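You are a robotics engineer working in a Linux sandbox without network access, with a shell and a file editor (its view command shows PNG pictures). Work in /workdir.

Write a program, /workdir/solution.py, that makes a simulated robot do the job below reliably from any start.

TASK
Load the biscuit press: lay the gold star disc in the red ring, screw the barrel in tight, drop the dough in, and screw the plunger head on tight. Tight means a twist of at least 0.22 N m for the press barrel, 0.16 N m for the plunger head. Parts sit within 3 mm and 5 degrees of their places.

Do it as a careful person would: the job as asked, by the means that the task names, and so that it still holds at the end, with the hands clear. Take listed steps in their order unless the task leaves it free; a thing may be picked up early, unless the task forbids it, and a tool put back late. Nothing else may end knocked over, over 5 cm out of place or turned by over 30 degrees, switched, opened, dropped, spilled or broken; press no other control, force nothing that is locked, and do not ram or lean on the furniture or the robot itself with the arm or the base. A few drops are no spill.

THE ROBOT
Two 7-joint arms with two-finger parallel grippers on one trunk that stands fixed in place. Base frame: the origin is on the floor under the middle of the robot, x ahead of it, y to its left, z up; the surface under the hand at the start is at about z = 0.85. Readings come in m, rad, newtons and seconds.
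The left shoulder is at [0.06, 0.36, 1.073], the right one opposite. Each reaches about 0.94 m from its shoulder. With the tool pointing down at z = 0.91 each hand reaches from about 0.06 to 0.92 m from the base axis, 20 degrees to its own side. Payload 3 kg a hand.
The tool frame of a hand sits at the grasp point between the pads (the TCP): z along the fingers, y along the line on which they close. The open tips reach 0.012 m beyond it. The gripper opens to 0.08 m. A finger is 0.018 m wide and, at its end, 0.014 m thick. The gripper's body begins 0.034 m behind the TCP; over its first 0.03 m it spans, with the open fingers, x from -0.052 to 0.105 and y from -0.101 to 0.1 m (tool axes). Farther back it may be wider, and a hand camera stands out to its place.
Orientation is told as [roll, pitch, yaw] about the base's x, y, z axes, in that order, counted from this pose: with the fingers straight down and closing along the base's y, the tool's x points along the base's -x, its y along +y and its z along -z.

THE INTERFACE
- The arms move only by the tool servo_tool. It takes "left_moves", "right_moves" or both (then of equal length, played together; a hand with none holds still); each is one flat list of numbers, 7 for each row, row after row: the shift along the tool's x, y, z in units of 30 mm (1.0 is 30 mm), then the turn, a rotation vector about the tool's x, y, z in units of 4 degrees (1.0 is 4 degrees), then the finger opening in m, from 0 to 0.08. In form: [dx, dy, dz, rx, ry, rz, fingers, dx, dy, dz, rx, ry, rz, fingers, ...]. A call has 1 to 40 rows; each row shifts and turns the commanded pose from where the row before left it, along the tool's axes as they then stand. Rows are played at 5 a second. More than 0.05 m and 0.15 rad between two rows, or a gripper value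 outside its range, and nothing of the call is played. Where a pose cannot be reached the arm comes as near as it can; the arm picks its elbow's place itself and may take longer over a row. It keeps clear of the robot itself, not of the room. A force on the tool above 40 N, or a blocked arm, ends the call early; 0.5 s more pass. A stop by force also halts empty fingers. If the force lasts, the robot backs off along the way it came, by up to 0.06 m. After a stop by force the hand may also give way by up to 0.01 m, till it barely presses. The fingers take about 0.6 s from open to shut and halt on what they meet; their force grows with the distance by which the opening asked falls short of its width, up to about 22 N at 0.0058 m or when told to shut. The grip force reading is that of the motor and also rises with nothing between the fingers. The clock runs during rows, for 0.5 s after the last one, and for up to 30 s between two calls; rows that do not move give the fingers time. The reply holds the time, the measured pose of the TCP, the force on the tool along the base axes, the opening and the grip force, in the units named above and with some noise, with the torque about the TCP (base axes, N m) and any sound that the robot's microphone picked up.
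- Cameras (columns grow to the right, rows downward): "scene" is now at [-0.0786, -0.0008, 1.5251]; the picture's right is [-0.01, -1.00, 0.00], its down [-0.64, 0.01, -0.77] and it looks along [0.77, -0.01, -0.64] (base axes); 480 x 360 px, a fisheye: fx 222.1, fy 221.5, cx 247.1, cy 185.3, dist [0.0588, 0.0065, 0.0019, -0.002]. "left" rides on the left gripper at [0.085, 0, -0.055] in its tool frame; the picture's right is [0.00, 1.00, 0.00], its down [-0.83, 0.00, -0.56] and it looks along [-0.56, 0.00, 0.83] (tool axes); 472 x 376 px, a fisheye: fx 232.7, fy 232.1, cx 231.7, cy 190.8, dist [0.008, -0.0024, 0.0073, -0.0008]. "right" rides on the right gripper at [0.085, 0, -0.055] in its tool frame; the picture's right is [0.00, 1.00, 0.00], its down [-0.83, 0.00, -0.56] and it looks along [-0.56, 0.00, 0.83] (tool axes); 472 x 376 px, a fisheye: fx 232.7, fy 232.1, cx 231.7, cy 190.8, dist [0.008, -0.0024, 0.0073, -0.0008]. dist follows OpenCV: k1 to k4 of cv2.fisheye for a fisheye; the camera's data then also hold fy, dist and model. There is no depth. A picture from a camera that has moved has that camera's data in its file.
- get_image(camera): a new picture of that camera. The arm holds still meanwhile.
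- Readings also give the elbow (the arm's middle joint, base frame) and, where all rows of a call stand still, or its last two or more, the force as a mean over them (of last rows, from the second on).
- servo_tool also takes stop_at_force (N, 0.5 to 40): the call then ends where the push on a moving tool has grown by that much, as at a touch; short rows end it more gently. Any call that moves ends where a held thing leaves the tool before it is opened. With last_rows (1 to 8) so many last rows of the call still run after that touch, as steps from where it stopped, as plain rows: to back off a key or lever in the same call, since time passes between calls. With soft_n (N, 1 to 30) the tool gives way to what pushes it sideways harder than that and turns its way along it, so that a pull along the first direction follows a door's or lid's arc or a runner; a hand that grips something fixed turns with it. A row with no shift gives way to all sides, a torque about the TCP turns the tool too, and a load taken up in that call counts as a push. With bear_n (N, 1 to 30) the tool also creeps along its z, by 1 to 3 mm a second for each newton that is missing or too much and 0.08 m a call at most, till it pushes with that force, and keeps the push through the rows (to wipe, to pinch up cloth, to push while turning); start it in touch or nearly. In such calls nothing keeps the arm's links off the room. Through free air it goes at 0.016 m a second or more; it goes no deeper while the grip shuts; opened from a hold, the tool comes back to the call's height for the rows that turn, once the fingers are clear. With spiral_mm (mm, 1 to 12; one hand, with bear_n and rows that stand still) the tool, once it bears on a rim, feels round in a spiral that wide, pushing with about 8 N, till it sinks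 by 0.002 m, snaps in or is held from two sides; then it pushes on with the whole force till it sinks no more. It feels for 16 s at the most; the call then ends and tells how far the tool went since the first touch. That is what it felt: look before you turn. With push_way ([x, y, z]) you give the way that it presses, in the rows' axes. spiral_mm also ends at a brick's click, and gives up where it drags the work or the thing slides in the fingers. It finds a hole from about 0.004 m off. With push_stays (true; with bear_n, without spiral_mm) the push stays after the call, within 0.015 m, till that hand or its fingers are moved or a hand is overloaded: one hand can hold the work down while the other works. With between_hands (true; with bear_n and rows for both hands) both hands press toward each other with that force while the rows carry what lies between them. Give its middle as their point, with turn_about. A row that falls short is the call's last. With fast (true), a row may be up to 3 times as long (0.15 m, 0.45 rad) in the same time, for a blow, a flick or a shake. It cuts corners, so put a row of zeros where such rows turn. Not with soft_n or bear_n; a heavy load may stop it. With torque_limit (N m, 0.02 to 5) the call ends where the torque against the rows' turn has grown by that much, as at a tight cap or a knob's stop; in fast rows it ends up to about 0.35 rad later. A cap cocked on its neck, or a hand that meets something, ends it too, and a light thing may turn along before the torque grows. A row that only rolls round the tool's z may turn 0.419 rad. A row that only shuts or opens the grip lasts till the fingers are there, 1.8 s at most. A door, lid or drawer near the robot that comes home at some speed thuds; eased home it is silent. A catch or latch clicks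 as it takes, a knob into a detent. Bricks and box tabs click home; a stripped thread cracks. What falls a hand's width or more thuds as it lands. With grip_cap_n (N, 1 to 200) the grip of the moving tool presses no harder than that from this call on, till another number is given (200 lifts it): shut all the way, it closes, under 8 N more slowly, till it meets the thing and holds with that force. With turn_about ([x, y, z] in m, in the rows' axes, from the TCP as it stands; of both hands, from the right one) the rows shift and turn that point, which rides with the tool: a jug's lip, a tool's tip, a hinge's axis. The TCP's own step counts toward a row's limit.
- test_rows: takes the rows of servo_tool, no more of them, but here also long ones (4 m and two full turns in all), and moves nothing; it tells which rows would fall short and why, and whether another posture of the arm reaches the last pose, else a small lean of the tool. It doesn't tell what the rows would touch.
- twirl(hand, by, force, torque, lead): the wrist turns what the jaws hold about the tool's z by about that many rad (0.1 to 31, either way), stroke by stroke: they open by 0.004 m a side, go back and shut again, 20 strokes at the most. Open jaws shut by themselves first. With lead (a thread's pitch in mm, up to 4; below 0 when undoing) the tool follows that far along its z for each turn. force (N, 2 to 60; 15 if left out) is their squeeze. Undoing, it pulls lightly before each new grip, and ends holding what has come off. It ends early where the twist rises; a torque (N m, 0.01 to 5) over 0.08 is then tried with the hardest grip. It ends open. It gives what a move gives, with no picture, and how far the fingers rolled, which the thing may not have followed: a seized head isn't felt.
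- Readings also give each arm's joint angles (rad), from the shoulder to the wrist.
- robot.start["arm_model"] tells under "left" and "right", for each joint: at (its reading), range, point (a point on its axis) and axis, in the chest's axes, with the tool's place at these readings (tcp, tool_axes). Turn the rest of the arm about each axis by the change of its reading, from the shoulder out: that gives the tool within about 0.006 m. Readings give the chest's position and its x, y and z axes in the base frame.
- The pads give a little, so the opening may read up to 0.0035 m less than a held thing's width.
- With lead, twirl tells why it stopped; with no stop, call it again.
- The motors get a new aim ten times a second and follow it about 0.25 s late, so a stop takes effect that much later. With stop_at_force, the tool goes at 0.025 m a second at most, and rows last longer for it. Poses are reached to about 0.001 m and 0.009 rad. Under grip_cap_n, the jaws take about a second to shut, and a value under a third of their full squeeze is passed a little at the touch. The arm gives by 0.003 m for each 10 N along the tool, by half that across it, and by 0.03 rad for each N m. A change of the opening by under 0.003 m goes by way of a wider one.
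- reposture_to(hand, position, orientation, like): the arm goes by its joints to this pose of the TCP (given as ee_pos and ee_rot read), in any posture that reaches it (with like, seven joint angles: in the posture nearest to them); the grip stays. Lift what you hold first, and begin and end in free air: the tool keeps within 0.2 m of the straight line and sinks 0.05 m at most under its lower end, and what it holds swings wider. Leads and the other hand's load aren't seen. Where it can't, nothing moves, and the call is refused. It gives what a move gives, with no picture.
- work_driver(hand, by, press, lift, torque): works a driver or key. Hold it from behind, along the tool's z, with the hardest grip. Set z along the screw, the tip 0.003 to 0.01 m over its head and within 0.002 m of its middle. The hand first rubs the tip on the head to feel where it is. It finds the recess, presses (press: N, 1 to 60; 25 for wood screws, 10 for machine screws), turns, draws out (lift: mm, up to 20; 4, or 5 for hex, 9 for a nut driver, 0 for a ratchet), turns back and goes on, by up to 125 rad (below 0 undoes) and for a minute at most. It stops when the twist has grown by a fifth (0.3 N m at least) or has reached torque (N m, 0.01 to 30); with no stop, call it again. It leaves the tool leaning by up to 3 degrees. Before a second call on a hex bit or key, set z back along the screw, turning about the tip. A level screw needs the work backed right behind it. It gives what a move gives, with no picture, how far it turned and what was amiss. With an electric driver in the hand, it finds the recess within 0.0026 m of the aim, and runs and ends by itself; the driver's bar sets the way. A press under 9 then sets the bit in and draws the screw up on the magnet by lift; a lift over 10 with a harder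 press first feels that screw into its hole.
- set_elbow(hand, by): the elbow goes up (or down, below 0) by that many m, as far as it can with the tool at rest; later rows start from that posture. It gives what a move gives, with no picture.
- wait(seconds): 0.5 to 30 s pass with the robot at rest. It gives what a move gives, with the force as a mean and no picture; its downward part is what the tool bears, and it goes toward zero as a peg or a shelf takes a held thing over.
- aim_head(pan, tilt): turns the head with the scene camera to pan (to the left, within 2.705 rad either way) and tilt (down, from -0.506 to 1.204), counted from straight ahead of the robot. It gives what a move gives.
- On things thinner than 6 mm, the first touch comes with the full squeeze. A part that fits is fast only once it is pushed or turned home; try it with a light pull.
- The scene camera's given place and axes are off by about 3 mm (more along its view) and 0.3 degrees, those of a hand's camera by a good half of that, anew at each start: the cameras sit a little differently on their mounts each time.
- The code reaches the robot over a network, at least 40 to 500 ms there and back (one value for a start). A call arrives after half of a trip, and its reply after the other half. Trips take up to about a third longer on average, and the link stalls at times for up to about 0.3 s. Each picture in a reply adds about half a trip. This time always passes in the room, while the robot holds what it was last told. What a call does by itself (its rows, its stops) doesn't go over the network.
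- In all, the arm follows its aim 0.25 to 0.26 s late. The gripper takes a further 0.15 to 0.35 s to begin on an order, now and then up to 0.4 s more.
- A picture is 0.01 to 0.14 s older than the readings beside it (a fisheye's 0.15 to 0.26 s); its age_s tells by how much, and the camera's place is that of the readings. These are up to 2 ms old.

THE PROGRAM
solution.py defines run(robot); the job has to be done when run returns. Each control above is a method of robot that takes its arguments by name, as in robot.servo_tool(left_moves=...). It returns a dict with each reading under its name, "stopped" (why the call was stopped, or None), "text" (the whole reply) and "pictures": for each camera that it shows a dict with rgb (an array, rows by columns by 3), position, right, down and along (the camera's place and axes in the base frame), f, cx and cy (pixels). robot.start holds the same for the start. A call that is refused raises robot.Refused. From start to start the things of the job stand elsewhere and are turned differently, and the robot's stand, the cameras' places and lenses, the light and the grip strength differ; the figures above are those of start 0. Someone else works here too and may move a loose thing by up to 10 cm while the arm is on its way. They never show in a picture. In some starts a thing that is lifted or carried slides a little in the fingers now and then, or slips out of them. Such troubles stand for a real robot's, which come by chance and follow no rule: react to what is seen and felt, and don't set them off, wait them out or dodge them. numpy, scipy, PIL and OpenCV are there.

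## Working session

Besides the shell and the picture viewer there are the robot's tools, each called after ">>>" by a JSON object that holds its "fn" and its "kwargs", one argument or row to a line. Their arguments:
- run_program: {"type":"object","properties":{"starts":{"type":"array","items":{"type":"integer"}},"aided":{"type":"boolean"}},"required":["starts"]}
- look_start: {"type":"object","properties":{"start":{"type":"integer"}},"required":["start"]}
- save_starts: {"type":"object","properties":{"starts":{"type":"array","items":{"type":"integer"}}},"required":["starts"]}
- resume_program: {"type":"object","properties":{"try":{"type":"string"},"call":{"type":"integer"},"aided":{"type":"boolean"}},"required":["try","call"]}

Start 0 reads:
time_s: 0.0
left_ee_pos: [0.4981, 0.2155, 1.1188]
left_ee_rot: [0.0, 0.0, 0.0]
left_ft_force: [0.2, 0.5, -0.5]
left_wrist_torque: [0.01, 0.03, 0.04]
left_gripper_width: 0.0801
left_finger_force: 0.0
left_joint angles: [0.145, -0.297, 0.159, 2.264, 0.051, 1.173, 0.278]
left_elbow: [0.0449, 0.3515, 1.4009]
right_ee_pos: [0.5453, -0.2718, 1.172]
right_ee_rot: [0.0, 0.0, 0.0]
right_ft_force: [0.0, -0.8, 0.4]
right_wrist_torque: [0.01, -0.02, 0.01]
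right_gripper_width: 0.0801
right_finger_force: 0.0
right_joint angles: [0.091, -0.216, 0.08, 2.049, 0.017, 1.307, 0.166]
right_elbow: [0.0731, -0.3503, 1.4039]
chest position: [-0.0001, 0.0, 1.073]
chest axes: [[1.0, 0.0, 0.0], [0.0, 1.0, 0.0], [0.0, 0.0, 1.0]]
head pan, tilt: [-0.009, 0.689]
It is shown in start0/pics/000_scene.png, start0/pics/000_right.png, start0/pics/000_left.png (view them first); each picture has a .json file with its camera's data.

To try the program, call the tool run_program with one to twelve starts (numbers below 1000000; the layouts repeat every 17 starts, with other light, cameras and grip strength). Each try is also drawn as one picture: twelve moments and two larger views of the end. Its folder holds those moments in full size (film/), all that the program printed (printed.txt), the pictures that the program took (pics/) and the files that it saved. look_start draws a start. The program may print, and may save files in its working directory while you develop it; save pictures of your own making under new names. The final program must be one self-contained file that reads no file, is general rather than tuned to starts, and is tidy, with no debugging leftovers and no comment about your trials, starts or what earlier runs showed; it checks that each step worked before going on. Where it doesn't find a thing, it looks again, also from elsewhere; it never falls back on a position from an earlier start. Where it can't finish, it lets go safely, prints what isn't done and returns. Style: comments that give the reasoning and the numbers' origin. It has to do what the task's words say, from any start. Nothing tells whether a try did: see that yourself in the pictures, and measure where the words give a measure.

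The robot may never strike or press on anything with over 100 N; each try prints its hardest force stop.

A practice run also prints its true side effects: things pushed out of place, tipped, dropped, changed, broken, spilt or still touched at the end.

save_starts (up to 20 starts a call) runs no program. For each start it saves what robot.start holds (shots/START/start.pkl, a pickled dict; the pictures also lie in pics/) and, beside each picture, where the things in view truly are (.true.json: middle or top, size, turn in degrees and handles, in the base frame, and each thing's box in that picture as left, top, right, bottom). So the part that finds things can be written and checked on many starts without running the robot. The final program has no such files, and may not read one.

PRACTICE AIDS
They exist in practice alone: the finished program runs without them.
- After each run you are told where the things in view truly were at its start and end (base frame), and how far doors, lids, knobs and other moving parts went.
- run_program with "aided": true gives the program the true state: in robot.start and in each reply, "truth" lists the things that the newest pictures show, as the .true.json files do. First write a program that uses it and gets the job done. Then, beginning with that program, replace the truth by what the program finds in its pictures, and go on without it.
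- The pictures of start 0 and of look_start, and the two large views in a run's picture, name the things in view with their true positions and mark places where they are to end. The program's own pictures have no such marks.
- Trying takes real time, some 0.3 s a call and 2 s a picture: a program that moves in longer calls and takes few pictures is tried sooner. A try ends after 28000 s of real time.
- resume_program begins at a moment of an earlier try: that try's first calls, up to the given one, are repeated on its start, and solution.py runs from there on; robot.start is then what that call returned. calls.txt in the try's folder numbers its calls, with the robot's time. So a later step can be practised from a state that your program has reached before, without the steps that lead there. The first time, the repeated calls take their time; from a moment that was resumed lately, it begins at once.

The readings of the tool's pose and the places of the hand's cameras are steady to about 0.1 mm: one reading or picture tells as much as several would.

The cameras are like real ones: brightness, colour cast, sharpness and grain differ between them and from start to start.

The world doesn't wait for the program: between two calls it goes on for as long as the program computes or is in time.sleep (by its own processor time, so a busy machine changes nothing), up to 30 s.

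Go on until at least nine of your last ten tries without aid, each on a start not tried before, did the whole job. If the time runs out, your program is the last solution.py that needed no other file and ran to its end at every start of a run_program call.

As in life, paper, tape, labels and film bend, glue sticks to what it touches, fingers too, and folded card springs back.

```bash
cd /workdir; ls -laR . | head -50; cat start0/pics/*.json
```

```text
.:
total 16
drwxr-xr-x  4 agent agent 4096 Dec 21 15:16 .
drwxr-xr-x 22 root  root  4096 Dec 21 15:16 ..
drwxr-xr-x  2 agent agent 4096 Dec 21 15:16 pics
drwxr-xr-x  3 agent agent 4096 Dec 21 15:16 start0

./pics:
total 8
drwxr-xr-x 2 agent agent 4096 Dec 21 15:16 .
drwxr-xr-x 4 agent agent 4096 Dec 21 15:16 ..

./start0:
total 12
drwxr-xr-x 3 agent agent 4096 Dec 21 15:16 .
drwxr-xr-x 4 agent agent 4096 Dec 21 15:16 ..
drwxr-xr-x 2 agent agent 4096 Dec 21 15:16 pics

./start0/pics:
total 692
drwxr-xr-x 2 agent agent   4096 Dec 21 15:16 .
drwxr-xr-x 3 agent agent   4096 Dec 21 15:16 ..
-rw-r--r-- 1 agent agent    270 Jan  1  1970 000_left.json
-rw-r--r-- 1 agent agent 225990 Jan  1  1970 000_left.png
-rw-r--r-- 1 agent agent    268 Jan  1  1970 000_right.json
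-rw-r--r-- 1 agent agent 218702 Jan  1  1970 000_right.png
-rw-r--r-- 1 agent agent    273 Jan  1  1970 000_scene.json
-rw-r--r-- 1 agent agent 237083 Jan  1  1970 000_scene.png
{"position": [0.4128, 0.2149, 1.174], "right": [0.0006, 1.0, 0.0012], "down": [0.8262, -0.0012, 0.5635], "along": [0.5635, 0.0006, -0.8262], "f": 232.7, "cx": 231.7, "cy": 190.8, "fy": 232.1, "dist": [0.008, -0.0024, 0.0073, -0.0008], "model": "fisheye", "age_s": 0.167}{"position": [0.4603, -0.271, 1.2274], "right": [0.0009, 1.0, 0.001], "down": [0.826, -0.0013, 0.5636], "along": [0.5636, 0.0004, -0.826], "f": 232.7, "cx": 231.7, "cy": 190.8, "fy": 232.1, "dist": [0.008, -0.0024, 0.0073, -0.0008], "model": "fisheye", "age_s": 0.219}{"position": [-0.0786, -0.0008, 1.5251], "right": [-0.0096, -1.0, 0.0], "down": [-0.6359, 0.0061, -0.7717], "along": [0.7717, -0.0074, -0.6359], "f": 222.1, "cx": 247.1, "cy": 185.3, "fy": 221.5, "dist": [0.0588, 0.0065, 0.0019, -0.002], "model": "fisheye", "age_s": 0.197}
```

View /workdir/start0/pics/000_scene.png

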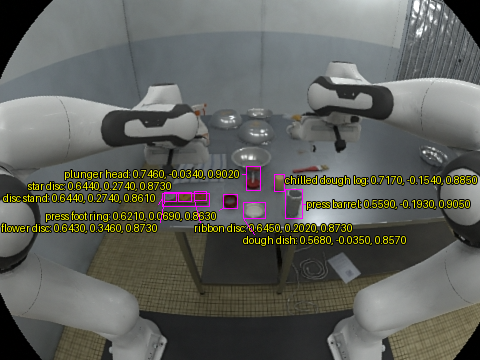

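View /workdir/start0/pics/000_right.png

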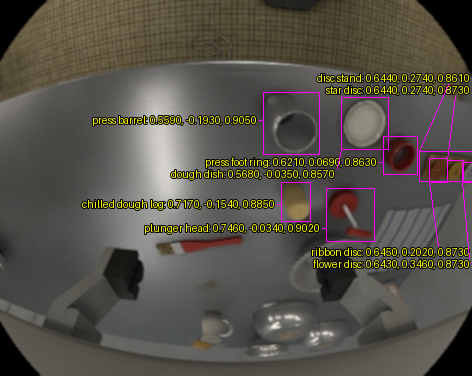

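View /workdir/start0/pics/000_left.png

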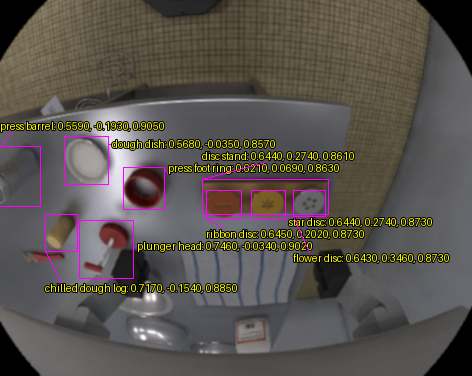

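>>> {"fn": "save_starts", "kwargs": {
  "starts": [0,1,2,3,4,5,6,7,8,9,10,11,12,13,14,15,16]
}}

```text
shots/0: start.pkl, pics/000_scene.true.json, pics/000_right.true.json, pics/000_left.true.json
shots/1: start.pkl, pics/000_scene.true.json, pics/000_right.true.json, pics/000_left.true.json
shots/2: start.pkl, pics/000_scene.true.json, pics/000_right.true.json, pics/000_left.true.json
shots/3: start.pkl, pics/000_scene.true.json, pics/000_right.true.json, pics/000_left.true.json
shots/4: start.pkl, pics/000_scene.true.json, pics/000_right.true.json, pics/000_left.true.json
shots/5: start.pkl, pics/000_scene.true.json, pics/000_right.true.json, pics/000_left.true.json
shots/6: start.pkl, pics/000_scene.true.json, pics/000_right.true.json, pics/000_left.true.json
shots/7: start.pkl, pics/000_scene.true.json, pics/000_right.true.json, pics/000_left.true.json
shots/8: start.pkl, pics/000_scene.true.json, pics/000_right.true.json, pics/000_left.true.json
shots/9: start.pkl, pics/000_scene.true.json, pics/000_right.true.json, pics/000_left.true.json
shots/10: start.pkl, pics/000_scene.true.json, pics/000_right.true.json, pics/000_left.true.json
shots/11: start.pkl, pics/000_scene.true.json, pics/000_right.true.json, pics/000_left.true.json
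shots/12: start.pkl, pics/000_scene.true.json, pics/000_right.true.json, pics/000_left.true.json
shots/13: start.pkl, pics/000_scene.true.json, pics/000_right.true.json, pics/000_left.true.json
shots/14: start.pkl, pics/000_scene.true.json, pics/000_right.true.json, pics/000_left.true.json
shots/15: start.pkl, pics/000_scene.true.json, pics/000_right.true.json, pics/000_left.true.json
shots/16: start.pkl, pics/000_scene.true.json, pics/000_right.true.json, pics/000_left.true.json
```

```bash
cd /workdir; nproc; free -g; python3 -c "import cv2, scipy, numpy; print(cv2.__version__, scipy.__version__, numpy.__version__)"; python3 --version; pip list 2>/dev/null
```

```text
2
               total        used        free      shared  buff/cache   available
Mem:               3           0           3           0           0           3
Swap:              0           0           0
4.12.0 1.16.1 2.3.5
Python 3.13.15
```

```bash
cd /workdir; ls shots/0 shots/0/pics; cat shots/0/pics/000_scene.true.json; echo; python3 -c "
import pickle
d=pickle.load(open('shots/0/start.pkl','rb'))
for k,v in d.items():
    if k=='pictures':
        for c,p in v.items(): print(c,{kk:(vv if kk!='rgb' else vv.shape) for kk,vv in p.items()})
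    else: print(k,repr(v))
"
```

```text
shots/0:
pics
start.pkl

shots/0/pics:
000_left.json
000_left.png
000_left.true.json
000_right.json
000_right.png
000_right.true.json
000_scene.json
000_scene.png
000_scene.true.json
{"time_s": 0.0, "things": [{"name": "press foot ring", "centre": [0.621, 0.069, 0.863], "size": [0.066, 0.066, 0.027], "yaw": -72.0, "tilt": 0, "foot_top_z": [0.85, 0.877], "box": [223, 194, 237, 208]}, {"name": "star disc", "centre": [0.644, 0.274, 0.873], "size": [0.055, 0.055, 0.003], "yaw": -89.0, "tilt": 0, "foot_top_z": [0.872, 0.875], "box": [178, 192, 191, 201]}, {"name": "chilled dough log", "centre": [0.717, -0.154, 0.885], "size": [0.042, 0.042, 0.07], "yaw": -179.0, "tilt": 0, "foot_top_z": [0.85, 0.92], "box": [274, 174, 284, 191]}, {"name": "press barrel", "centre": [0.559, -0.193, 0.905], "size": [0.055, 0.055, 0.11], "yaw": -160.0, "tilt": 0, "foot_top_z": [0.85, 0.96], "box": [285, 189, 302, 218]}, {"name": "plunger head", "centre": [0.746, -0.034, 0.902], "size": [0.066, 0.066, 0.105], "yaw": 75.0, "tilt": 0, "foot_top_z": [0.85, 0.955], "box": [246, 166, 260, 190]}, {"name": "ribbon disc", "centre": [0.645, 0.202, 0.873], "size": [0.055, 0.055, 0.003], "yaw": -89.0, "tilt": 0, "foot_top_z": [0.872, 0.875], "box": [194, 191, 206, 200]}, {"name": "disc stand", "centre": [0.644, 0.274, 0.861], "size": [0.21, 0.064, 0.022], "yaw": -89.0, "tilt": 0, "foot_top_z": [0.85, 0.872], "box": [162, 193, 209, 206]}, {"name": "flower disc", "centre": [0.643, 0.346, 0.873], "size": [0.055, 0.055, 0.003], "yaw": -89.0, "tilt": 0, "foot_top_z": [0.872, 0.875], "box": [164, 192, 176, 201]}, {"name": "dough dish", "centre": [0.568, -0.035, 0.857], "size": [0.088, 0.086, 0.014], "yaw": -90.0, "tilt": 0, "foot_top_z": [0.85, 0.864], "box": [243, 202, 265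, 218]}]}
stopped None
text 'time_s: 0.0\nleft_ee_pos: [0.4981, 0.2155, 1.1188]\nleft_ee_rot: [0.0, 0.0, 0.0]\nleft_ft_force: [0.2, 0.5, -0.5]\nleft_wrist_torque: [0.01, 0.03, 0.04]\nleft_gripper_width: 0.0801\nleft_finger_force: 0.0\nleft_joint angles: [0.145, -0.297, 0.159, 2.264, 0.051, 1.173, 0.278]\nleft_elbow: [0.0449, 0.3515, 1.4009]\nright_ee_pos: [0.5453, -0.2718, 1.172]\nright_ee_rot: [0.0, 0.0, 0.0]\nright_ft_force: [0.0, -0.8, 0.4]\nright_wrist_torque: [0.01, -0.02, 0.01]\nright_gripper_width: 0.0801\nright_finger_force: 0.0\nright_joint angles: [0.091, -0.216, 0.08, 2.049, 0.017, 1.307, 0.166]\nright_elbow: [0.0731, -0.3503, 1.4039]\nchest position: [-0.0001, 0.0, 1.073]\nchest axes: [[1.0, 0.0, 0.0], [0.0, 1.0, 0.0], [0.0, 0.0, 1.0]]\nhead pan, tilt: [-0.009, 0.689]'
time_s 0.0
left_ee_pos [0.4981, 0.2155, 1.1188]
left_ee_rot [0.0, 0.0, 0.0]
left_ft_force [0.2, 0.5, -0.5]
left_wrist_torque [0.01, 0.03, 0.04]
left_gripper_width 0.0801
left_finger_force 0.0
left_joint angles [0.145, -0.297, 0.159, 2.264, 0.051, 1.173, 0.278]
left_elbow [0.0449, 0.3515, 1.4009]
right_ee_pos [0.5453, -0.2718, 1.172]
right_ee_rot [0.0, 0.0, 0.0]
right_ft_force [0.0, -0.8, 0.4]
right_wrist_torque [0.01, -0.02, 0.01]
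right_gripper_width 0.0801
right_finger_force 0.0
right_joint angles [0.091, -0.216, 0.08, 2.049, 0.017, 1.307, 0.166]
right_elbow [0.0731, -0.3503, 1.4039]
chest position [-0.0001, 0.0, 1.073]
chest axes [[1.0, 0.0, 0.0], [0.0, 1.0, 0.0], [0.0, 0.0, 1.0]]
head pan, tilt [-0.009, 0.689]
scene {'position': array([-7.8600e-02, -8.0000e-04,  1.5251e+00]), 'right': array([-0.0096, -1.    ,  0.    ]), 'down': array([-0.6359,  0.0061, -0.7717]), 'along': array([ 0.7717, -0.0074, -0.6359]), 'f': 222.1, 'cx': 247.1, 'cy': 185.3, 'fy': 221.5, 'dist': array([ 0.0588,  0.0065,  0.0019, -0.002 ]), 'model': 'fisheye', 'age_s': 0.197, 'rgb': (360, 480, 3)}
right {'position': array([ 0.4603, -0.271 ,  1.2274]), 'right': array([9.e-04, 1.e+00, 1.e-03]), 'down': array([ 0.826 , -0.0013,  0.5636]), 'along': array([ 5.636e-01,  4.000e-04, -8.260e-01]), 'f': 232.7, 'cx': 231.7, 'cy': 190.8, 'fy': 232.1, 'dist': array([ 0.008 , -0.0024,  0.0073, -0.0008]), 'model': 'fisheye', 'age_s': 0.219, 'rgb': (376, 472, 3)}
left {'position': array([0.4128, 0.2149, 1.174 ]), 'right': array([6.0e-04, 1.0e+00, 1.2e-03]), 'down': array([ 0.8262, -0.0012,  0.5635]), 'along': array([ 5.635e-01,  6.000e-04, -8.262e-01]), 'f': 232.7, 'cx': 231.7, 'cy': 190.8, 'fy': 232.1, 'dist': array([ 0.008 , -0.0024,  0.0073, -0.0008]), 'model': 'fisheye', 'age_s': 0.167, 'rgb': (376, 472, 3)}
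arm_model {'left': {'at': [0.14434, -0.2974, 0.15952, 2.26404, 0.05044, 1.17199, 0.27751], 'range': [[-2.86234, 2.86234], [-1.72788, 1.72788], [-2.86234, 2.86234], [0.10472, 3.03687], [-2.86234, 2.86234], [-0.57596, 3.12414], [-3.64774, 2.07694]], 'point': [[0.06, 0.36, 0.0], [0.06, 0.36, 0.0], [-0.0316, 0.3733, 0.3021], [0.0435, 0.3491, 0.326], [0.4135, 0.2395, 0.2528], [0.4135, 0.2395, 0.2528], [0.4981, 0.2154, 0.1458]], 'axis': [[0.0, 0.0, -1.0], [0.1438, 0.9896, 0.0], [0.29, -0.0422, -0.9561], [0.2924, 0.9552, 0.0466], [-0.8863, 0.2524, 0.3884], [0.2739, 0.9618, 0.0001], [0.0001, -0.0002, 1.0]], 'slides': [False, False, False, False, False, False, False], 'tcp': [0.4981, 0.2154, 0.0458], 'tool_axes': [[-1.0, 0.0, 0.0001], [0.0, 1.0, 0.0002], [-0.0001, 0.0002, -1.0]]}, 'right': {'at': [0.09076, -0.2159, 0.08098, 2.04902, 0.01798, 1.30778, 0.16528], 'range': [[-2.86234, 2.86234], [-1.72788, 1.72788], [-2.86234, 2.86234], [0.10472, 3.03687], [-2.86234, 2.86234], [-0.57596, 3.12414], [-3.64774, 2.07694]], 'point': [[0.06, -0.36, 0.0], [0.06, -0.36, 0.0], [-0.0074, -0.3661, 0.3087], [0.072, -0.3522, 0.3263], [0.4586, -0.2862, 0.3061], [0.4586, -0.2862, 0.3061], [0.5454, -0.2718, 0.1991]], 'axis': [[0.0, 0.0, 1.0], [-0.0906, 0.9959, 0.0], [-0.2133, -0.0194, 0.9768], [-0.1691, 0.9855, -0.0173], [0.9525, 0.1588, -0.26], [-0.1645, 0.9864, 0.0], [0.0, 0.0, -1.0]], 'slides': [False, False, False, False, False, False, False], 'tcp': [0.5454, -0.2717, 0.0991], 'tool_axes': [[-1.0, 0.0001, 0.0], [0.0001, 1.0, 0.0], [0.0, 0.0, -1.0]]}}
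```

```bash
cd /workdir; python3 -c "
import json,pickle
for s in range(17):
    T={}
    for c in ['scene','left','right']:
        for t in json.load(open(f'shots/{s}/pics/000_{c}.true.json'))['things']: T[t['name']]=t
    d=pickle.load(open(f'shots/{s}/start.pkl','rb'))
    print('START',s,d['left_ee_pos'],d['left_ee_rot'],d['right_ee_pos'],d['right_ee_rot'],d['chest position'],d['head pan, tilt'])
    for n,t in sorted(T.items()): print('   ',n,t['centre'],t['size'],t['yaw'],t['tilt'],t['foot_top_z'], {k:v for k,v in t.items() if k not in ('name','centre','size','yaw','tilt','foot_top_z','box')})
"
python3 -c "
from PIL import Image
W=Image.new('RGB',(480*4,360*3))
for k in range(12):
    W.paste(Image.open(f'shots/{k}/pics/000_scene.png'),(480*(k%4),360*(k//4)))
W.save('/tmp/m.png')
"
```

```text
START 0 [0.4981, 0.2155, 1.1188] [0.0, 0.0, 0.0] [0.5453, -0.2718, 1.172] [0.0, 0.0, 0.0] [-0.0001, 0.0, 1.073] [-0.009, 0.689]
    chilled dough log [0.717, -0.154, 0.885] [0.042, 0.042, 0.07] -179.0 0 [0.85, 0.92] {}
    disc stand [0.644, 0.274, 0.861] [0.21, 0.064, 0.022] -89.0 0 [0.85, 0.872] {}
    dough dish [0.568, -0.035, 0.857] [0.088, 0.086, 0.014] -90.0 0 [0.85, 0.864] {}
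    flower disc [0.643, 0.346, 0.873] [0.055, 0.055, 0.003] -89.0 0 [0.872, 0.875] {}
    plunger head [0.746, -0.034, 0.902] [0.066, 0.066, 0.105] 75.0 0 [0.85, 0.955] {}
    press barrel [0.559, -0.193, 0.905] [0.055, 0.055, 0.11] -160.0 0 [0.85, 0.96] {}
    press foot ring [0.621, 0.069, 0.863] [0.066, 0.066, 0.027] -72.0 0 [0.85, 0.877] {}
    ribbon disc [0.645, 0.202, 0.873] [0.055, 0.055, 0.003] -89.0 0 [0.872, 0.875] {}
    star disc [0.644, 0.274, 0.873] [0.055, 0.055, 0.003] -89.0 0 [0.872, 0.875] {}
START 1 [0.5148, 0.2685, 1.1981] [0.0, 0.0, 0.0] [0.5248, -0.2359, 1.187] [0.0, 0.0, 0.0] [0.0001, 0.0001, 1.073] [-0.353, 0.4]
    chilled dough log [0.563, -0.04, 0.885] [0.042, 0.042, 0.07] 102.0 0 [0.85, 0.92] {}
    disc stand [0.732, 0.207, 0.861] [0.21, 0.064, 0.022] -89.0 0 [0.85, 0.872] {}
    dough dish [0.618, -0.085, 0.857] [0.088, 0.086, 0.014] -90.0 0 [0.85, 0.864] {}
    flower disc [0.731, 0.279, 0.873] [0.055, 0.055, 0.003] -89.0 0 [0.872, 0.875] {}
    plunger head [0.727, -0.207, 0.902] [0.066, 0.066, 0.105] -158.0 0 [0.85, 0.955] {}
    press barrel [0.621, 0.038, 0.905] [0.055, 0.055, 0.11] -18.0 0 [0.85, 0.96] {}
    press foot ring [0.751, 0.005, 0.863] [0.066, 0.066, 0.027] 150.0 0 [0.85, 0.877] {}
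    ribbon disc [0.734, 0.135, 0.873] [0.055, 0.055, 0.003] -89.0 0 [0.872, 0.875] {}
    star disc [0.732, 0.207, 0.873] [0.055, 0.055, 0.003] -89.0 0 [0.872, 0.875] {}
START 2 [0.6251, 0.1107, 1.1805] [0.0, 0.0, 0.0] [0.5357, -0.2882, 1.187] [0.0, 0.0, 0.0] [0.0, 0.0, 1.0731] [-0.377, 0.618]
    chilled dough log [0.684, -0.371, 0.885] [0.042, 0.042, 0.07] -58.0 0 [0.85, 0.92] {}
    disc stand [0.61, 0.159, 0.861] [0.21, 0.064, 0.022] -76.0 0 [0.85, 0.872] {}
    dough dish [0.618, -0.135, 0.857] [0.088, 0.086, 0.014] -90.0 0 [0.85, 0.864] {}
    flower disc [0.592, 0.229, 0.873] [0.055, 0.055, 0.003] -76.0 0 [0.872, 0.875] {}
    plunger head [0.813, -0.298, 0.902] [0.066, 0.066, 0.105] -112.0 0 [0.85, 0.955] {}
    press barrel [0.715, -0.122, 0.905] [0.055, 0.055, 0.11] 127.0 0 [0.85, 0.96] {}
    press foot ring [0.644, -0.033, 0.863] [0.066, 0.066, 0.027] -2.0 0 [0.85, 0.877] {}
    ribbon disc [0.627, 0.089, 0.873] [0.055, 0.055, 0.003] -76.0 0 [0.872, 0.875] {}
    star disc [0.61, 0.159, 0.873] [0.055, 0.055, 0.003] -76.0 0 [0.872, 0.875] {}
START 3 [0.6009, 0.2283, 1.1128] [0.0, 0.0, 0.0] [0.5153, -0.2433, 1.1919] [0.0, 0.0, 0.0] [0.0001, -0.0, 1.0731] [-0.056, 0.778]
    chilled dough log [0.744, -0.138, 0.885] [0.042, 0.042, 0.07] 85.0 0 [0.85, 0.92] {}
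    disc stand [0.712, 0.215, 0.861] [0.21, 0.064, 0.022] -78.0 0 [0.85, 0.872] {}
    dough dish [0.618, -0.085, 0.857] [0.088, 0.086, 0.014] -90.0 0 [0.85, 0.864] {}Traceback (most recent call last):
  File "<string>", line 9, in <module>
    for n,t in sorted(T.items()): print('   ',n,t['centre'],t['size'],t['yaw'],t['tilt'],t['foot_top_z'], {k:v for k,v in t.items() if k not in ('name','centre','size','yaw','tilt','foot_top_z','box')})
                                                            ~^^^^^^^^
KeyError: 'size'
```

View /tmp/m.png

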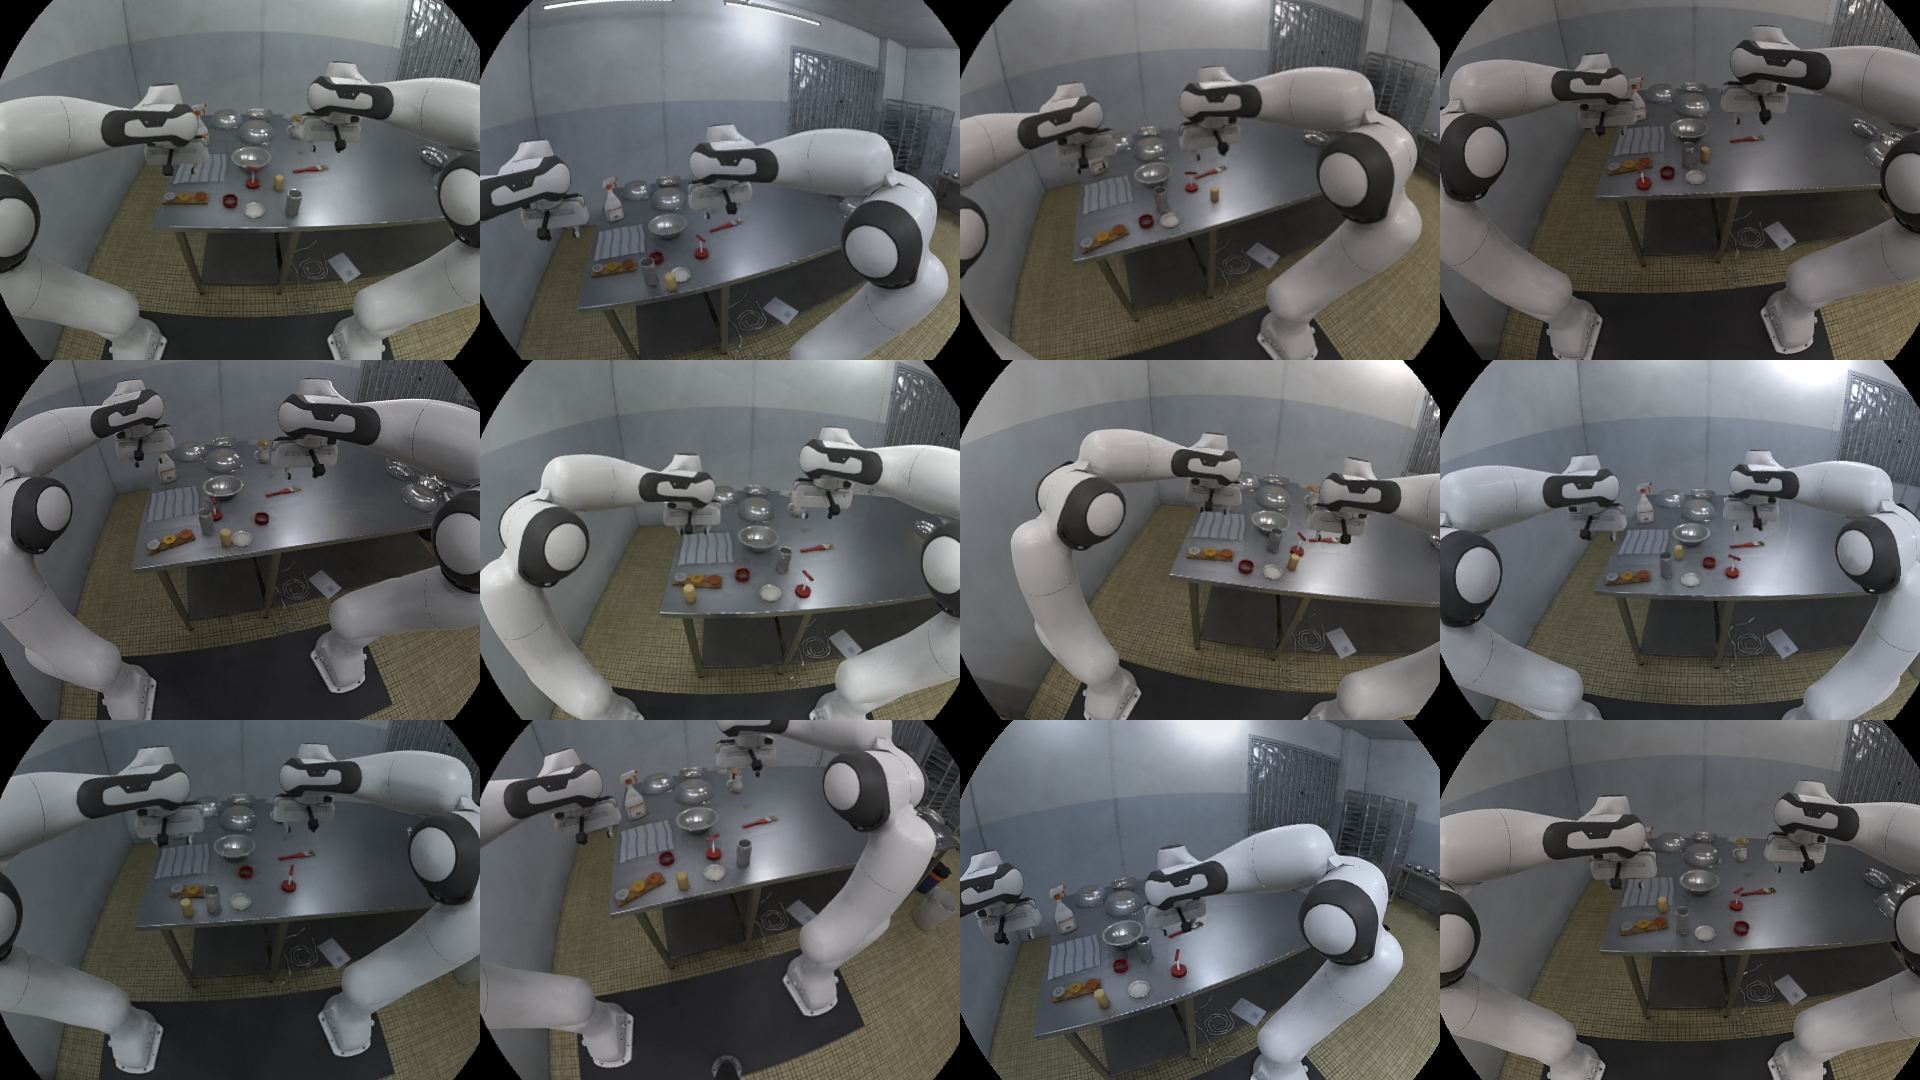

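```bash
cd /workdir; python3 -c "
import json,pickle
for s in range(17):
    T={}
    for c in ['scene','left','right']:
        for t in json.load(open(f'shots/{s}/pics/000_{c}.true.json'))['things']:
            if 'size' in t: T[t['name']]=t
            else: print('   ??',c,t)
    d=pickle.load(open(f'shots/{s}/start.pkl','rb'))
    print('START',s,d['left_ee_pos'],d['right_ee_pos'],d['head pan, tilt'])
    print('    ','; '.join(f\"{n.split()[-1] if 'disc' not in n else n} {t['centre'][0]},{t['centre'][1]} y{t['yaw']:.0f}\" for n,t in sorted(T.items())), 'z',T['press foot ring']['foot_top_z'])
"
python3 -c "
from PIL import Image
W=Image.new('RGB',(472*4,376*2))
for k in range(4):
    W.paste(Image.open(f'shots/{k}/pics/000_left.png'),(472*k,0))
    W.paste(Image.open(f'shots/{k}/pics/000_right.png'),(472*k,376))
W.save('/tmp/m.png')
"
```

```text
START 0 [0.4981, 0.2155, 1.1188] [0.5453, -0.2718, 1.172] [-0.009, 0.689]
     log 0.717,-0.154 y-179; disc stand 0.644,0.274 y-89; dish 0.568,-0.035 y-90; flower disc 0.643,0.346 y-89; head 0.746,-0.034 y75; barrel 0.559,-0.193 y-160; ring 0.621,0.069 y-72; ribbon disc 0.645,0.202 y-89; star disc 0.644,0.274 y-89 z [0.85, 0.877]
START 1 [0.5148, 0.2685, 1.1981] [0.5248, -0.2359, 1.187] [-0.353, 0.4]
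     log 0.563,-0.04 y102; disc stand 0.732,0.207 y-89; dish 0.618,-0.085 y-90; flower disc 0.731,0.279 y-89; head 0.727,-0.207 y-158; barrel 0.621,0.038 y-18; ring 0.751,0.005 y150; ribbon disc 0.734,0.135 y-89; star disc 0.732,0.207 y-89 z [0.85, 0.877]
START 2 [0.6251, 0.1107, 1.1805] [0.5357, -0.2882, 1.187] [-0.377, 0.618]
     log 0.684,-0.371 y-58; disc stand 0.61,0.159 y-76; dish 0.618,-0.135 y-90; flower disc 0.592,0.229 y-76; head 0.813,-0.298 y-112; barrel 0.715,-0.122 y127; ring 0.644,-0.033 y-2; ribbon disc 0.627,0.089 y-76; star disc 0.61,0.159 y-76 z [0.85, 0.877]
   ?? scene {'name': 'drying cloth', 'centre': [0.952, 0.188, 0.851], 'corners': [[1.086, 0.067, 0.851], [1.071, 0.326, 0.852], [0.809, 0.315, 0.851], [0.823, 0.056, 0.853]], 'top_z': 0.853, 'box': [173, 126, 226, 156]}
   ?? left {'name': 'drying cloth', 'centre': [0.952, 0.188, 0.851], 'corners': [[1.086, 0.067, 0.851], [1.071, 0.326, 0.852], [0.809, 0.315, 0.851], [0.823, 0.056, 0.853]], 'top_z': 0.853, 'box': [144, 224, 278, 298]}
   ?? right {'name': 'drying cloth', 'centre': [0.952, 0.188, 0.851], 'corners': [[1.086, 0.067, 0.851], [1.071, 0.326, 0.852], [0.809, 0.315, 0.851], [0.823, 0.056, 0.853]], 'top_z': 0.853, 'box': [338, 221, 418, 283]}
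START 3 [0.6009, 0.2283, 1.1128] [0.5153, -0.2433, 1.1919] [-0.056, 0.778]
     log 0.744,-0.138 y85; disc stand 0.712,0.215 y-78; dish 0.618,-0.085 y-90; flower disc 0.697,0.286 y-78; head 0.591,0.138 y177; barrel 0.717,-0.059 y-6; ring 0.649,0.037 y-63; ribbon disc 0.728,0.145 y-78; star disc 0.712,0.215 y-78 z [0.85, 0.877]
   ?? scene {'name': 'drying cloth', 'centre': [0.902, 0.189, 0.851], 'corners': [[1.036, 0.067, 0.851], [1.021, 0.327, 0.852], [0.759, 0.315, 0.851], [0.773, 0.056, 0.853]], 'top_z': 0.853, 'box': [146, 126, 199, 164]}
   ?? left {'name': 'drying cloth', 'centre': [0.902, 0.189, 0.851], 'corners': [[1.036, 0.067, 0.851], [1.021, 0.327, 0.852], [0.759, 0.315, 0.851], [0.773, 0.056, 0.853]], 'top_z': 0.853, 'box': [161, 149, 295, 247]}
   ?? right {'name': 'drying cloth', 'centre': [0.902, 0.189, 0.851], 'corners': [[1.036, 0.067, 0.851], [1.021, 0.327, 0.852], [0.759, 0.315, 0.851], [0.773, 0.056, 0.853]], 'top_z': 0.853, 'box': [346, 219, 430, 283]}
START 4 [0.6681, 0.1937, 1.1977] [0.4751, -0.2968, 1.1857] [-0.183, 0.824]
     log 0.545,-0.049 y-133; disc stand 0.598,0.186 y-75; dish 0.554,-0.116 y-85; flower disc 0.58,0.256 y-75; head 0.73,-0.02 y-168; barrel 0.636,0.02 y68; ring 0.659,-0.227 y6; ribbon disc 0.617,0.117 y-75; star disc 0.598,0.186 y-75 z [0.85, 0.877]
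   ?? scene {'name': 'drying cloth', 'centre': [0.852, 0.089, 0.851], 'corners': [[0.986, -0.033, 0.851], [0.971, 0.227, 0.852], [0.709, 0.215, 0.851], [0.723, -0.044, 0.853]], 'top_z': 0.853, 'box': [198, 173, 253, 206]}
   ?? left {'name': 'drying cloth', 'centre': [0.852, 0.089, 0.851], 'corners': [[0.986, -0.033, 0.851], [0.971, 0.227, 0.852], [0.709, 0.215, 0.851], [0.723, -0.044, 0.853]], 'top_z': 0.853, 'box': [138, 177, 299, 279]}
   ?? right {'name': 'drying cloth', 'centre': [0.852, 0.089, 0.851], 'corners': [[0.986, -0.033, 0.851], [0.971, 0.227, 0.852], [0.709, 0.215, 0.851], [0.723, -0.044, 0.853]], 'top_z': 0.853, 'box': [331, 180, 429, 260]}
START 5 [0.6127, 0.109, 1.0978] [0.5463, -0.3161, 1.1996] [-0.017, 0.627]
     log 0.499,0.134 y48; disc stand 0.599,0.113 y-96; dish 0.518,-0.185 y-90; flower disc 0.607,0.185 y-96; head 0.52,-0.325 y22; barrel 0.671,-0.268 y164; ring 0.626,-0.08 y53; ribbon disc 0.591,0.042 y-96; star disc 0.599,0.113 y-96; bowl 0.86,-0.18 y-90 z [0.85, 0.877]
   ?? scene {'name': 'drying cloth', 'centre': [0.952, 0.139, 0.851], 'corners': [[1.086, 0.017, 0.851], [1.071, 0.277, 0.852], [0.809, 0.265, 0.851], [0.823, 0.006, 0.853]], 'top_z': 0.853, 'box': [233, 152, 286, 180]}
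   ?? left {'name': 'drying cloth', 'centre': [0.952, 0.139, 0.851], 'corners': [[1.086, 0.017, 0.851], [1.071, 0.277, 0.852], [0.809, 0.265, 0.851], [0.823, 0.006, 0.853]], 'top_z': 0.853, 'box': [162, 208, 305, 289]}
   ?? right {'name': 'drying cloth', 'centre': [0.952, 0.139, 0.851], 'corners': [[1.086, 0.017, 0.851], [1.071, 0.277, 0.852], [0.809, 0.265, 0.851], [0.823, 0.006, 0.853]], 'top_z': 0.853, 'box': [352, 230, 441, 298]}
START 6 [0.6418, 0.1322, 1.1143] [0.5544, -0.2951, 1.1098] [0.192, 0.674]
     log 0.667,-0.225 y-83; disc stand 0.684,0.149 y-85; dish 0.618,-0.135 y-90; flower disc 0.677,0.221 y-85; head 0.786,-0.265 y-156; barrel 0.787,-0.143 y-21; ring 0.626,-0.018 y70; ribbon disc 0.69,0.077 y-85; star disc 0.684,0.149 y-85 z [0.85, 0.877]
START 7 [0.5462, 0.3274, 1.1538] [0.6476, -0.2001, 1.1457] [0.038, 0.585]
     log 0.842,0.08 y139; disc stand 0.668,0.306 y-78; dish 0.668,0.015 y-90; flower disc 0.654,0.376 y-78; brush 0.97,-0.3 y-78; head 0.723,-0.179 y-123; barrel 0.712,0.129 y12; ring 0.791,-0.073 y-15; ribbon disc 0.683,0.235 y-78; star disc 0.668,0.306 y-78 z [0.85, 0.877]
START 8 [0.5026, 0.1644, 1.1658] [0.5699, -0.2538, 1.152] [-0.082, 0.838]
     log 0.48,0.173 y-133; disc stand 0.598,0.162 y-99; dish 0.518,-0.035 y-90; flower disc 0.609,0.233 y-99; brush 0.82,-0.35 y-78; head 0.592,-0.251 y-20; barrel 0.492,0.071 y142; ring 0.698,-0.072 y-1; ribbon disc 0.587,0.091 y-99; star disc 0.598,0.162 y-99 z [0.85, 0.877]
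   ?? scene {'name': 'drying cloth', 'centre': [0.852, 0.138, 0.851], 'corners': [[0.986, 0.017, 0.851], [0.971, 0.276, 0.852], [0.709, 0.265, 0.851], [0.723, 0.006, 0.853]], 'top_z': 0.853, 'box': [139, 100, 195, 144]}
   ?? left {'name': 'drying cloth', 'centre': [0.852, 0.138, 0.851], 'corners': [[0.986, 0.017, 0.851], [0.971, 0.276, 0.852], [0.709, 0.265, 0.851], [0.723, 0.006, 0.853]], 'top_z': 0.853, 'box': [116, 207, 247, 290]}
   ?? right {'name': 'drying cloth', 'centre': [0.852, 0.138, 0.851], 'corners': [[0.986, 0.017, 0.851], [0.971, 0.276, 0.852], [0.709, 0.265, 0.851], [0.723, 0.006, 0.853]], 'top_z': 0.853, 'box': [341, 144, 444, 240]}
START 9 [0.531, 0.2389, 1.1257] [0.6329, -0.285, 1.2029] [-0.265, 0.953]
     log 0.483,-0.006 y63; disc stand 0.521,0.17 y-69; dish 0.518,-0.135 y-90; flower disc 0.496,0.237 y-69; brush 0.82,-0.45 y-78; head 0.629,-0.159 y-67; barrel 0.547,-0.266 y-63; ring 0.654,0.046 y49; ribbon disc 0.546,0.102 y-69; star disc 0.521,0.17 y-69; bowl 0.86,-0.13 y-90 z [0.85, 0.877]
   ?? scene {'name': 'drying cloth', 'centre': [0.852, 0.238, 0.851], 'corners': [[0.986, 0.117, 0.851], [0.971, 0.376, 0.852], [0.709, 0.365, 0.851], [0.723, 0.106, 0.853]], 'top_z': 0.853, 'box': [83, 212, 142, 268]}
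   ?? left {'name': 'drying cloth', 'centre': [0.852, 0.238, 0.851], 'corners': [[0.986, 0.117, 0.851], [0.971, 0.376, 0.852], [0.709, 0.365, 0.851], [0.723, 0.106, 0.853]], 'top_z': 0.853, 'box': [130, 177, 259, 266]}
   ?? right {'name': 'drying cloth', 'centre': [0.852, 0.238, 0.851], 'corners': [[0.986, 0.117, 0.851], [0.971, 0.376, 0.852], [0.709, 0.365, 0.851], [0.723, 0.106, 0.853]], 'top_z': 0.853, 'box': [355, 215, 454, 291]}
START 10 [0.5687, 0.3143, 1.1751] [0.51, -0.2126, 1.103] [-0.449, 0.511]
     log 0.499,0.109 y39; disc stand 0.602,0.219 y-90; dish 0.518,-0.035 y-90; flower disc 0.602,0.291 y-90; brush 0.82,-0.35 y-78; head 0.552,-0.214 y153; barrel 0.69,-0.108 y137; ring 0.675,0.015 y-119; ribbon disc 0.602,0.147 y-90; star disc 0.602,0.219 y-90 z [0.85, 0.877]
START 11 [0.5075, 0.1824, 1.1452] [0.5221, -0.3524, 1.1945] [-0.019, 0.672]
     log 0.73,0.101 y-152; disc stand 0.618,0.178 y-77; dish 0.568,-0.085 y-90; flower disc 0.602,0.248 y-77; head 0.753,-0.253 y126; barrel 0.598,0.006 y179; ring 0.591,-0.245 y-9; ribbon disc 0.634,0.108 y-77; star disc 0.618,0.178 y-77 z [0.85, 0.877]
START 12 [0.4847, 0.2457, 1.136] [0.4917, -0.1584, 1.1736] [0.171, 0.859]
     log 0.737,0.085 y56; disc stand 0.622,0.224 y-91; dish 0.568,0.015 y-90; flower disc 0.623,0.296 y-91; head 0.726,-0.132 y-36; barrel 0.734,-0.01 y-64; ring 0.531,0.197 y76; ribbon disc 0.62,0.152 y-91; star disc 0.622,0.224 y-91 z [0.85, 0.877]
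START 13 [0.4669, 0.2359, 1.1603] [0.534, -0.1545, 1.1255] [0.038, 0.665]
     log 0.66,-0.015 y169; disc stand 0.553,0.156 y-80; dish 0.568,-0.035 y-90; flower disc 0.54,0.226 y-80; head 0.693,0.093 y-24; barrel 0.725,0.256 y-135; ring 0.746,-0.081 y-123; ribbon disc 0.565,0.085 y-80; star disc 0.553,0.156 y-80 z [0.85, 0.877]
START 14 [0.5932, 0.2916, 1.1854] [0.6091, -0.2346, 1.1497] [-0.201, 0.574]
     log 0.58,0.074 y-96; disc stand 0.716,0.211 y-106; dish 0.618,-0.085 y-90; flower disc 0.737,0.28 y-106; head 0.609,-0.218 y6; barrel 0.651,0.029 y-93; ring 0.743,-0.046 y-56; ribbon disc 0.696,0.142 y-106; star disc 0.716,0.211 y-106 z [0.85, 0.877]
   ?? scene {'name': 'drying cloth', 'centre': [0.852, 0.238, 0.851], 'corners': [[0.986, 0.117, 0.851], [0.971, 0.376, 0.852], [0.709, 0.365, 0.851], [0.723, 0.106, 0.853]], 'top_z': 0.853, 'box': [141, 121, 195, 160]}
   ?? left {'name': 'drying cloth', 'centre': [0.852, 0.238, 0.851], 'corners': [[0.986, 0.117, 0.851], [0.971, 0.376, 0.852], [0.709, 0.365, 0.851], [0.723, 0.106, 0.853]], 'top_z': 0.853, 'box': [175, 187, 310, 274]}
   ?? right {'name': 'drying cloth', 'centre': [0.852, 0.238, 0.851], 'corners': [[0.986, 0.117, 0.851], [0.971, 0.376, 0.852], [0.709, 0.365, 0.851], [0.723, 0.106, 0.853]], 'top_z': 0.853, 'box': [354, 186, 446, 261]}
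START 15 [0.5574, 0.2143, 1.1577] [0.5331, -0.2601, 1.202] [-0.162, 0.862]
     log 0.559,-0.14 y19; disc stand 0.547,0.256 y-120; dish 0.518,-0.035 y-90; flower disc 0.583,0.318 y-120; head 0.695,-0.125 y21; barrel 0.709,0.048 y-89; ring 0.613,0.022 y-5; ribbon disc 0.51,0.194 y-120; star disc 0.547,0.256 y-120 z [0.85, 0.877]
START 16 [0.5644, 0.2689, 1.1414] [0.5252, -0.1639, 1.1275] [0.028, 0.654]
     log 0.569,0.205 y-27; disc stand 0.662,0.267 y-87; dish 0.618,-0.035 y-90; flower disc 0.658,0.339 y-87; head 0.779,-0.127 y-61; barrel 0.618,0.1 y-52; ring 0.757,0.043 y5; ribbon disc 0.666,0.195 y-87; star disc 0.662,0.267 y-87 z [0.85, 0.877]
```

View /tmp/m.png

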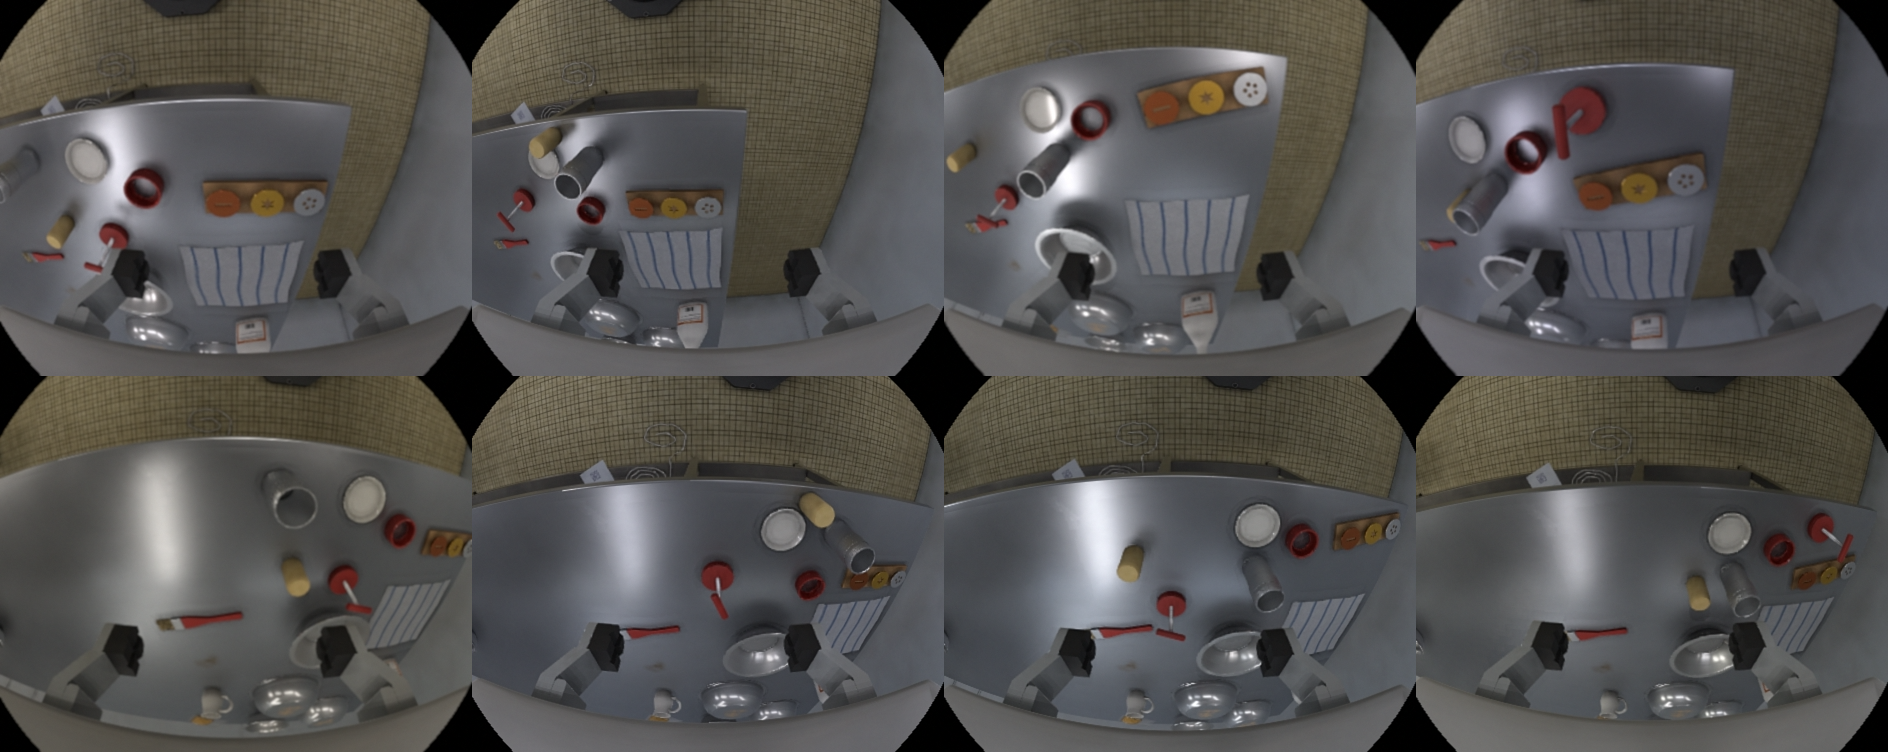

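```bash
mkdir -p /workdir/dev && cd /workdir/dev && cat > lib0.py <<'EOF'
import numpy as np, cv2, pickle, time
from scipy.spatial.transform import Rotation as Rot

DOWN = np.diag([-1.0, 1.0, -1.0])
def rz(a): return Rot.from_rotvec([0,0,a]).as_matrix()
def ry(a): return Rot.from_rotvec([0,a,0]).as_matrix()
def rx(a): return Rot.from_rotvec([a,0,0]).as_matrix()
def tool_R(rpy): return Rot.from_euler('xyz', rpy).as_matrix() @ DOWN

class B:
    def __init__(s, robot):
        s.r = robot; s.last = robot.start; s.n=0
        s.grip = {h: min(0.08, robot.start[h+'_gripper_width']) for h in ('left','right')}
        s.truth = {}
        s.upd(robot.start)
    def upd(s, rep):
        s.last = rep
        for t in rep.get('truth', []) if isinstance(rep.get('truth', []), list) else rep['truth'].get('things', []):
            s.truth[t['name']] = t
        return rep
    def pose(s, h):
        return np.array(s.last[h+'_ee_pos']), tool_R(s.last[h+'_ee_rot'])
    def rows(s, h, p1, R1, grip=None, step=0.04, turn=0.13, start=None):
        p0, R0 = start or s.pose(h)
        g = s.grip[h] if grip is None else grip
        rv = Rot.from_matrix(R0.T @ R1).as_rotvec()
        n = int(max(1, np.ceil(np.linalg.norm(p1-p0)/step), np.ceil(np.linalg.norm(rv)/turn)))
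        out = []
        for i in range(n):
            R = R0 @ Rot.from_rotvec(rv*i/n).as_matrix()
            out.append(list(R.T @ (p1-p0)/n/0.03) + list(rv/n/np.radians(4)) + [g])
        return out
    def play(s, h, rows, **kw):
        for i in range(0, len(rows), 40):
            rep = s.upd(s.r.servo_tool(**{h+'_moves': [float(x) for r in rows[i:i+40] for x in r]}, **kw))
            s.grip[h] = rows[min(i+39, len(rows)-1)][6]
            if rep['stopped']: break
        return rep
    def go(s, h, p, R, grip=None, step=0.04, turn=0.13, **kw):
        p = np.array(p, float)
        rep = s.play(h, s.rows(h, p, R, grip, step, turn), **kw)
        q, Q = s.pose(h)
        print('go', h, np.round(p,4), 'err', np.round((q-p)*1000,1), round(np.degrees(Rot.from_matrix(Q.T@R).magnitude()),2), 'F', rep[h+'_ft_force'], 'T', rep[h+'_wrist_torque'], 'w', rep[h+'_gripper_width'], rep['stopped'], 't', rep['time_s'])
        return rep
    def fingers(s, h, w, **kw):
        rep = s.play(h, [[0,0,0,0,0,0,w]], **kw)
        print('fingers', h, w, rep[h+'_gripper_width'], rep[h+'_finger_force'], rep[h+'_ft_force'], rep['stopped'], 't', rep['time_s'])
        return rep
    def pic(s, c, name=None):
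        rep = s.upd(s.r.get_image(camera=c))
        return rep['pictures'][c]
    def cam_go(s, h, cam_pos, R):
        return s.go(h, np.array(cam_pos) - R @ np.array([0.085,0,-0.055]), R)
EOF
cat > e1.py <<'EOF'
def run(robot):
    b = B(robot)
    print(robot.start.get('truth'))
    T = {k: np.array(v['centre']) for k, v in b.truth.items()}
    # right hand looks at things
    rep = b.go('left', [0.5,0.3,1.15], DOWN)
    print(rep.keys(), rep['pictures'].keys()); print(rep['text'])
    for n, h in (('press barrel','right'),('chilled dough log','right'),('plunger head','right'),('press foot ring','right')):
        c = T[n]; top = b.truth[n]['foot_top_z'][1]
        b.go(h, [c[0],c[1],1.03], DOWN)
        b.go(h, [c[0],c[1],top+0.03 if n!='press foot ring' else 0.93], DOWN)
        b.pic(h)
        b.go(h, [c[0],c[1],1.03], DOWN)
    b.go('right', [0.5,-0.25,1.15], DOWN)
    c = T['star disc']
    b.go('left', [c[0],c[1],1.0], DOWN)
    b.go('left', [c[0],c[1],0.90], DOWN); b.pic('left')
    b.go('left', [c[0]-0.04,c[1],0.90], DOWN); b.pic('left')
    b.go('left', [c[0]-0.04,c[1],1.0], DOWN)
    # hands look at each other
    b.go('left', [0.55,0.15,1.15], DOWN)
    R = rz(np.pi/2) @ ry(-np.radians(56)) @ DOWN
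    b.cam_go('right', [0.55,-0.2,1.2], R); b.pic('right')
    b.go('left', [0.55,0.15,1.15], rz(-np.pi/2)@DOWN); b.pic('right'); b.pic('scene')
EOF
cat > mk.sh <<'EOF'
#!/bin/bash
cd /workdir/dev; cat "$@" > /workdir/solution.py
EOF
chmod +x mk.sh; ./mk.sh lib0.py e1.py
```

```text
(no output)
```

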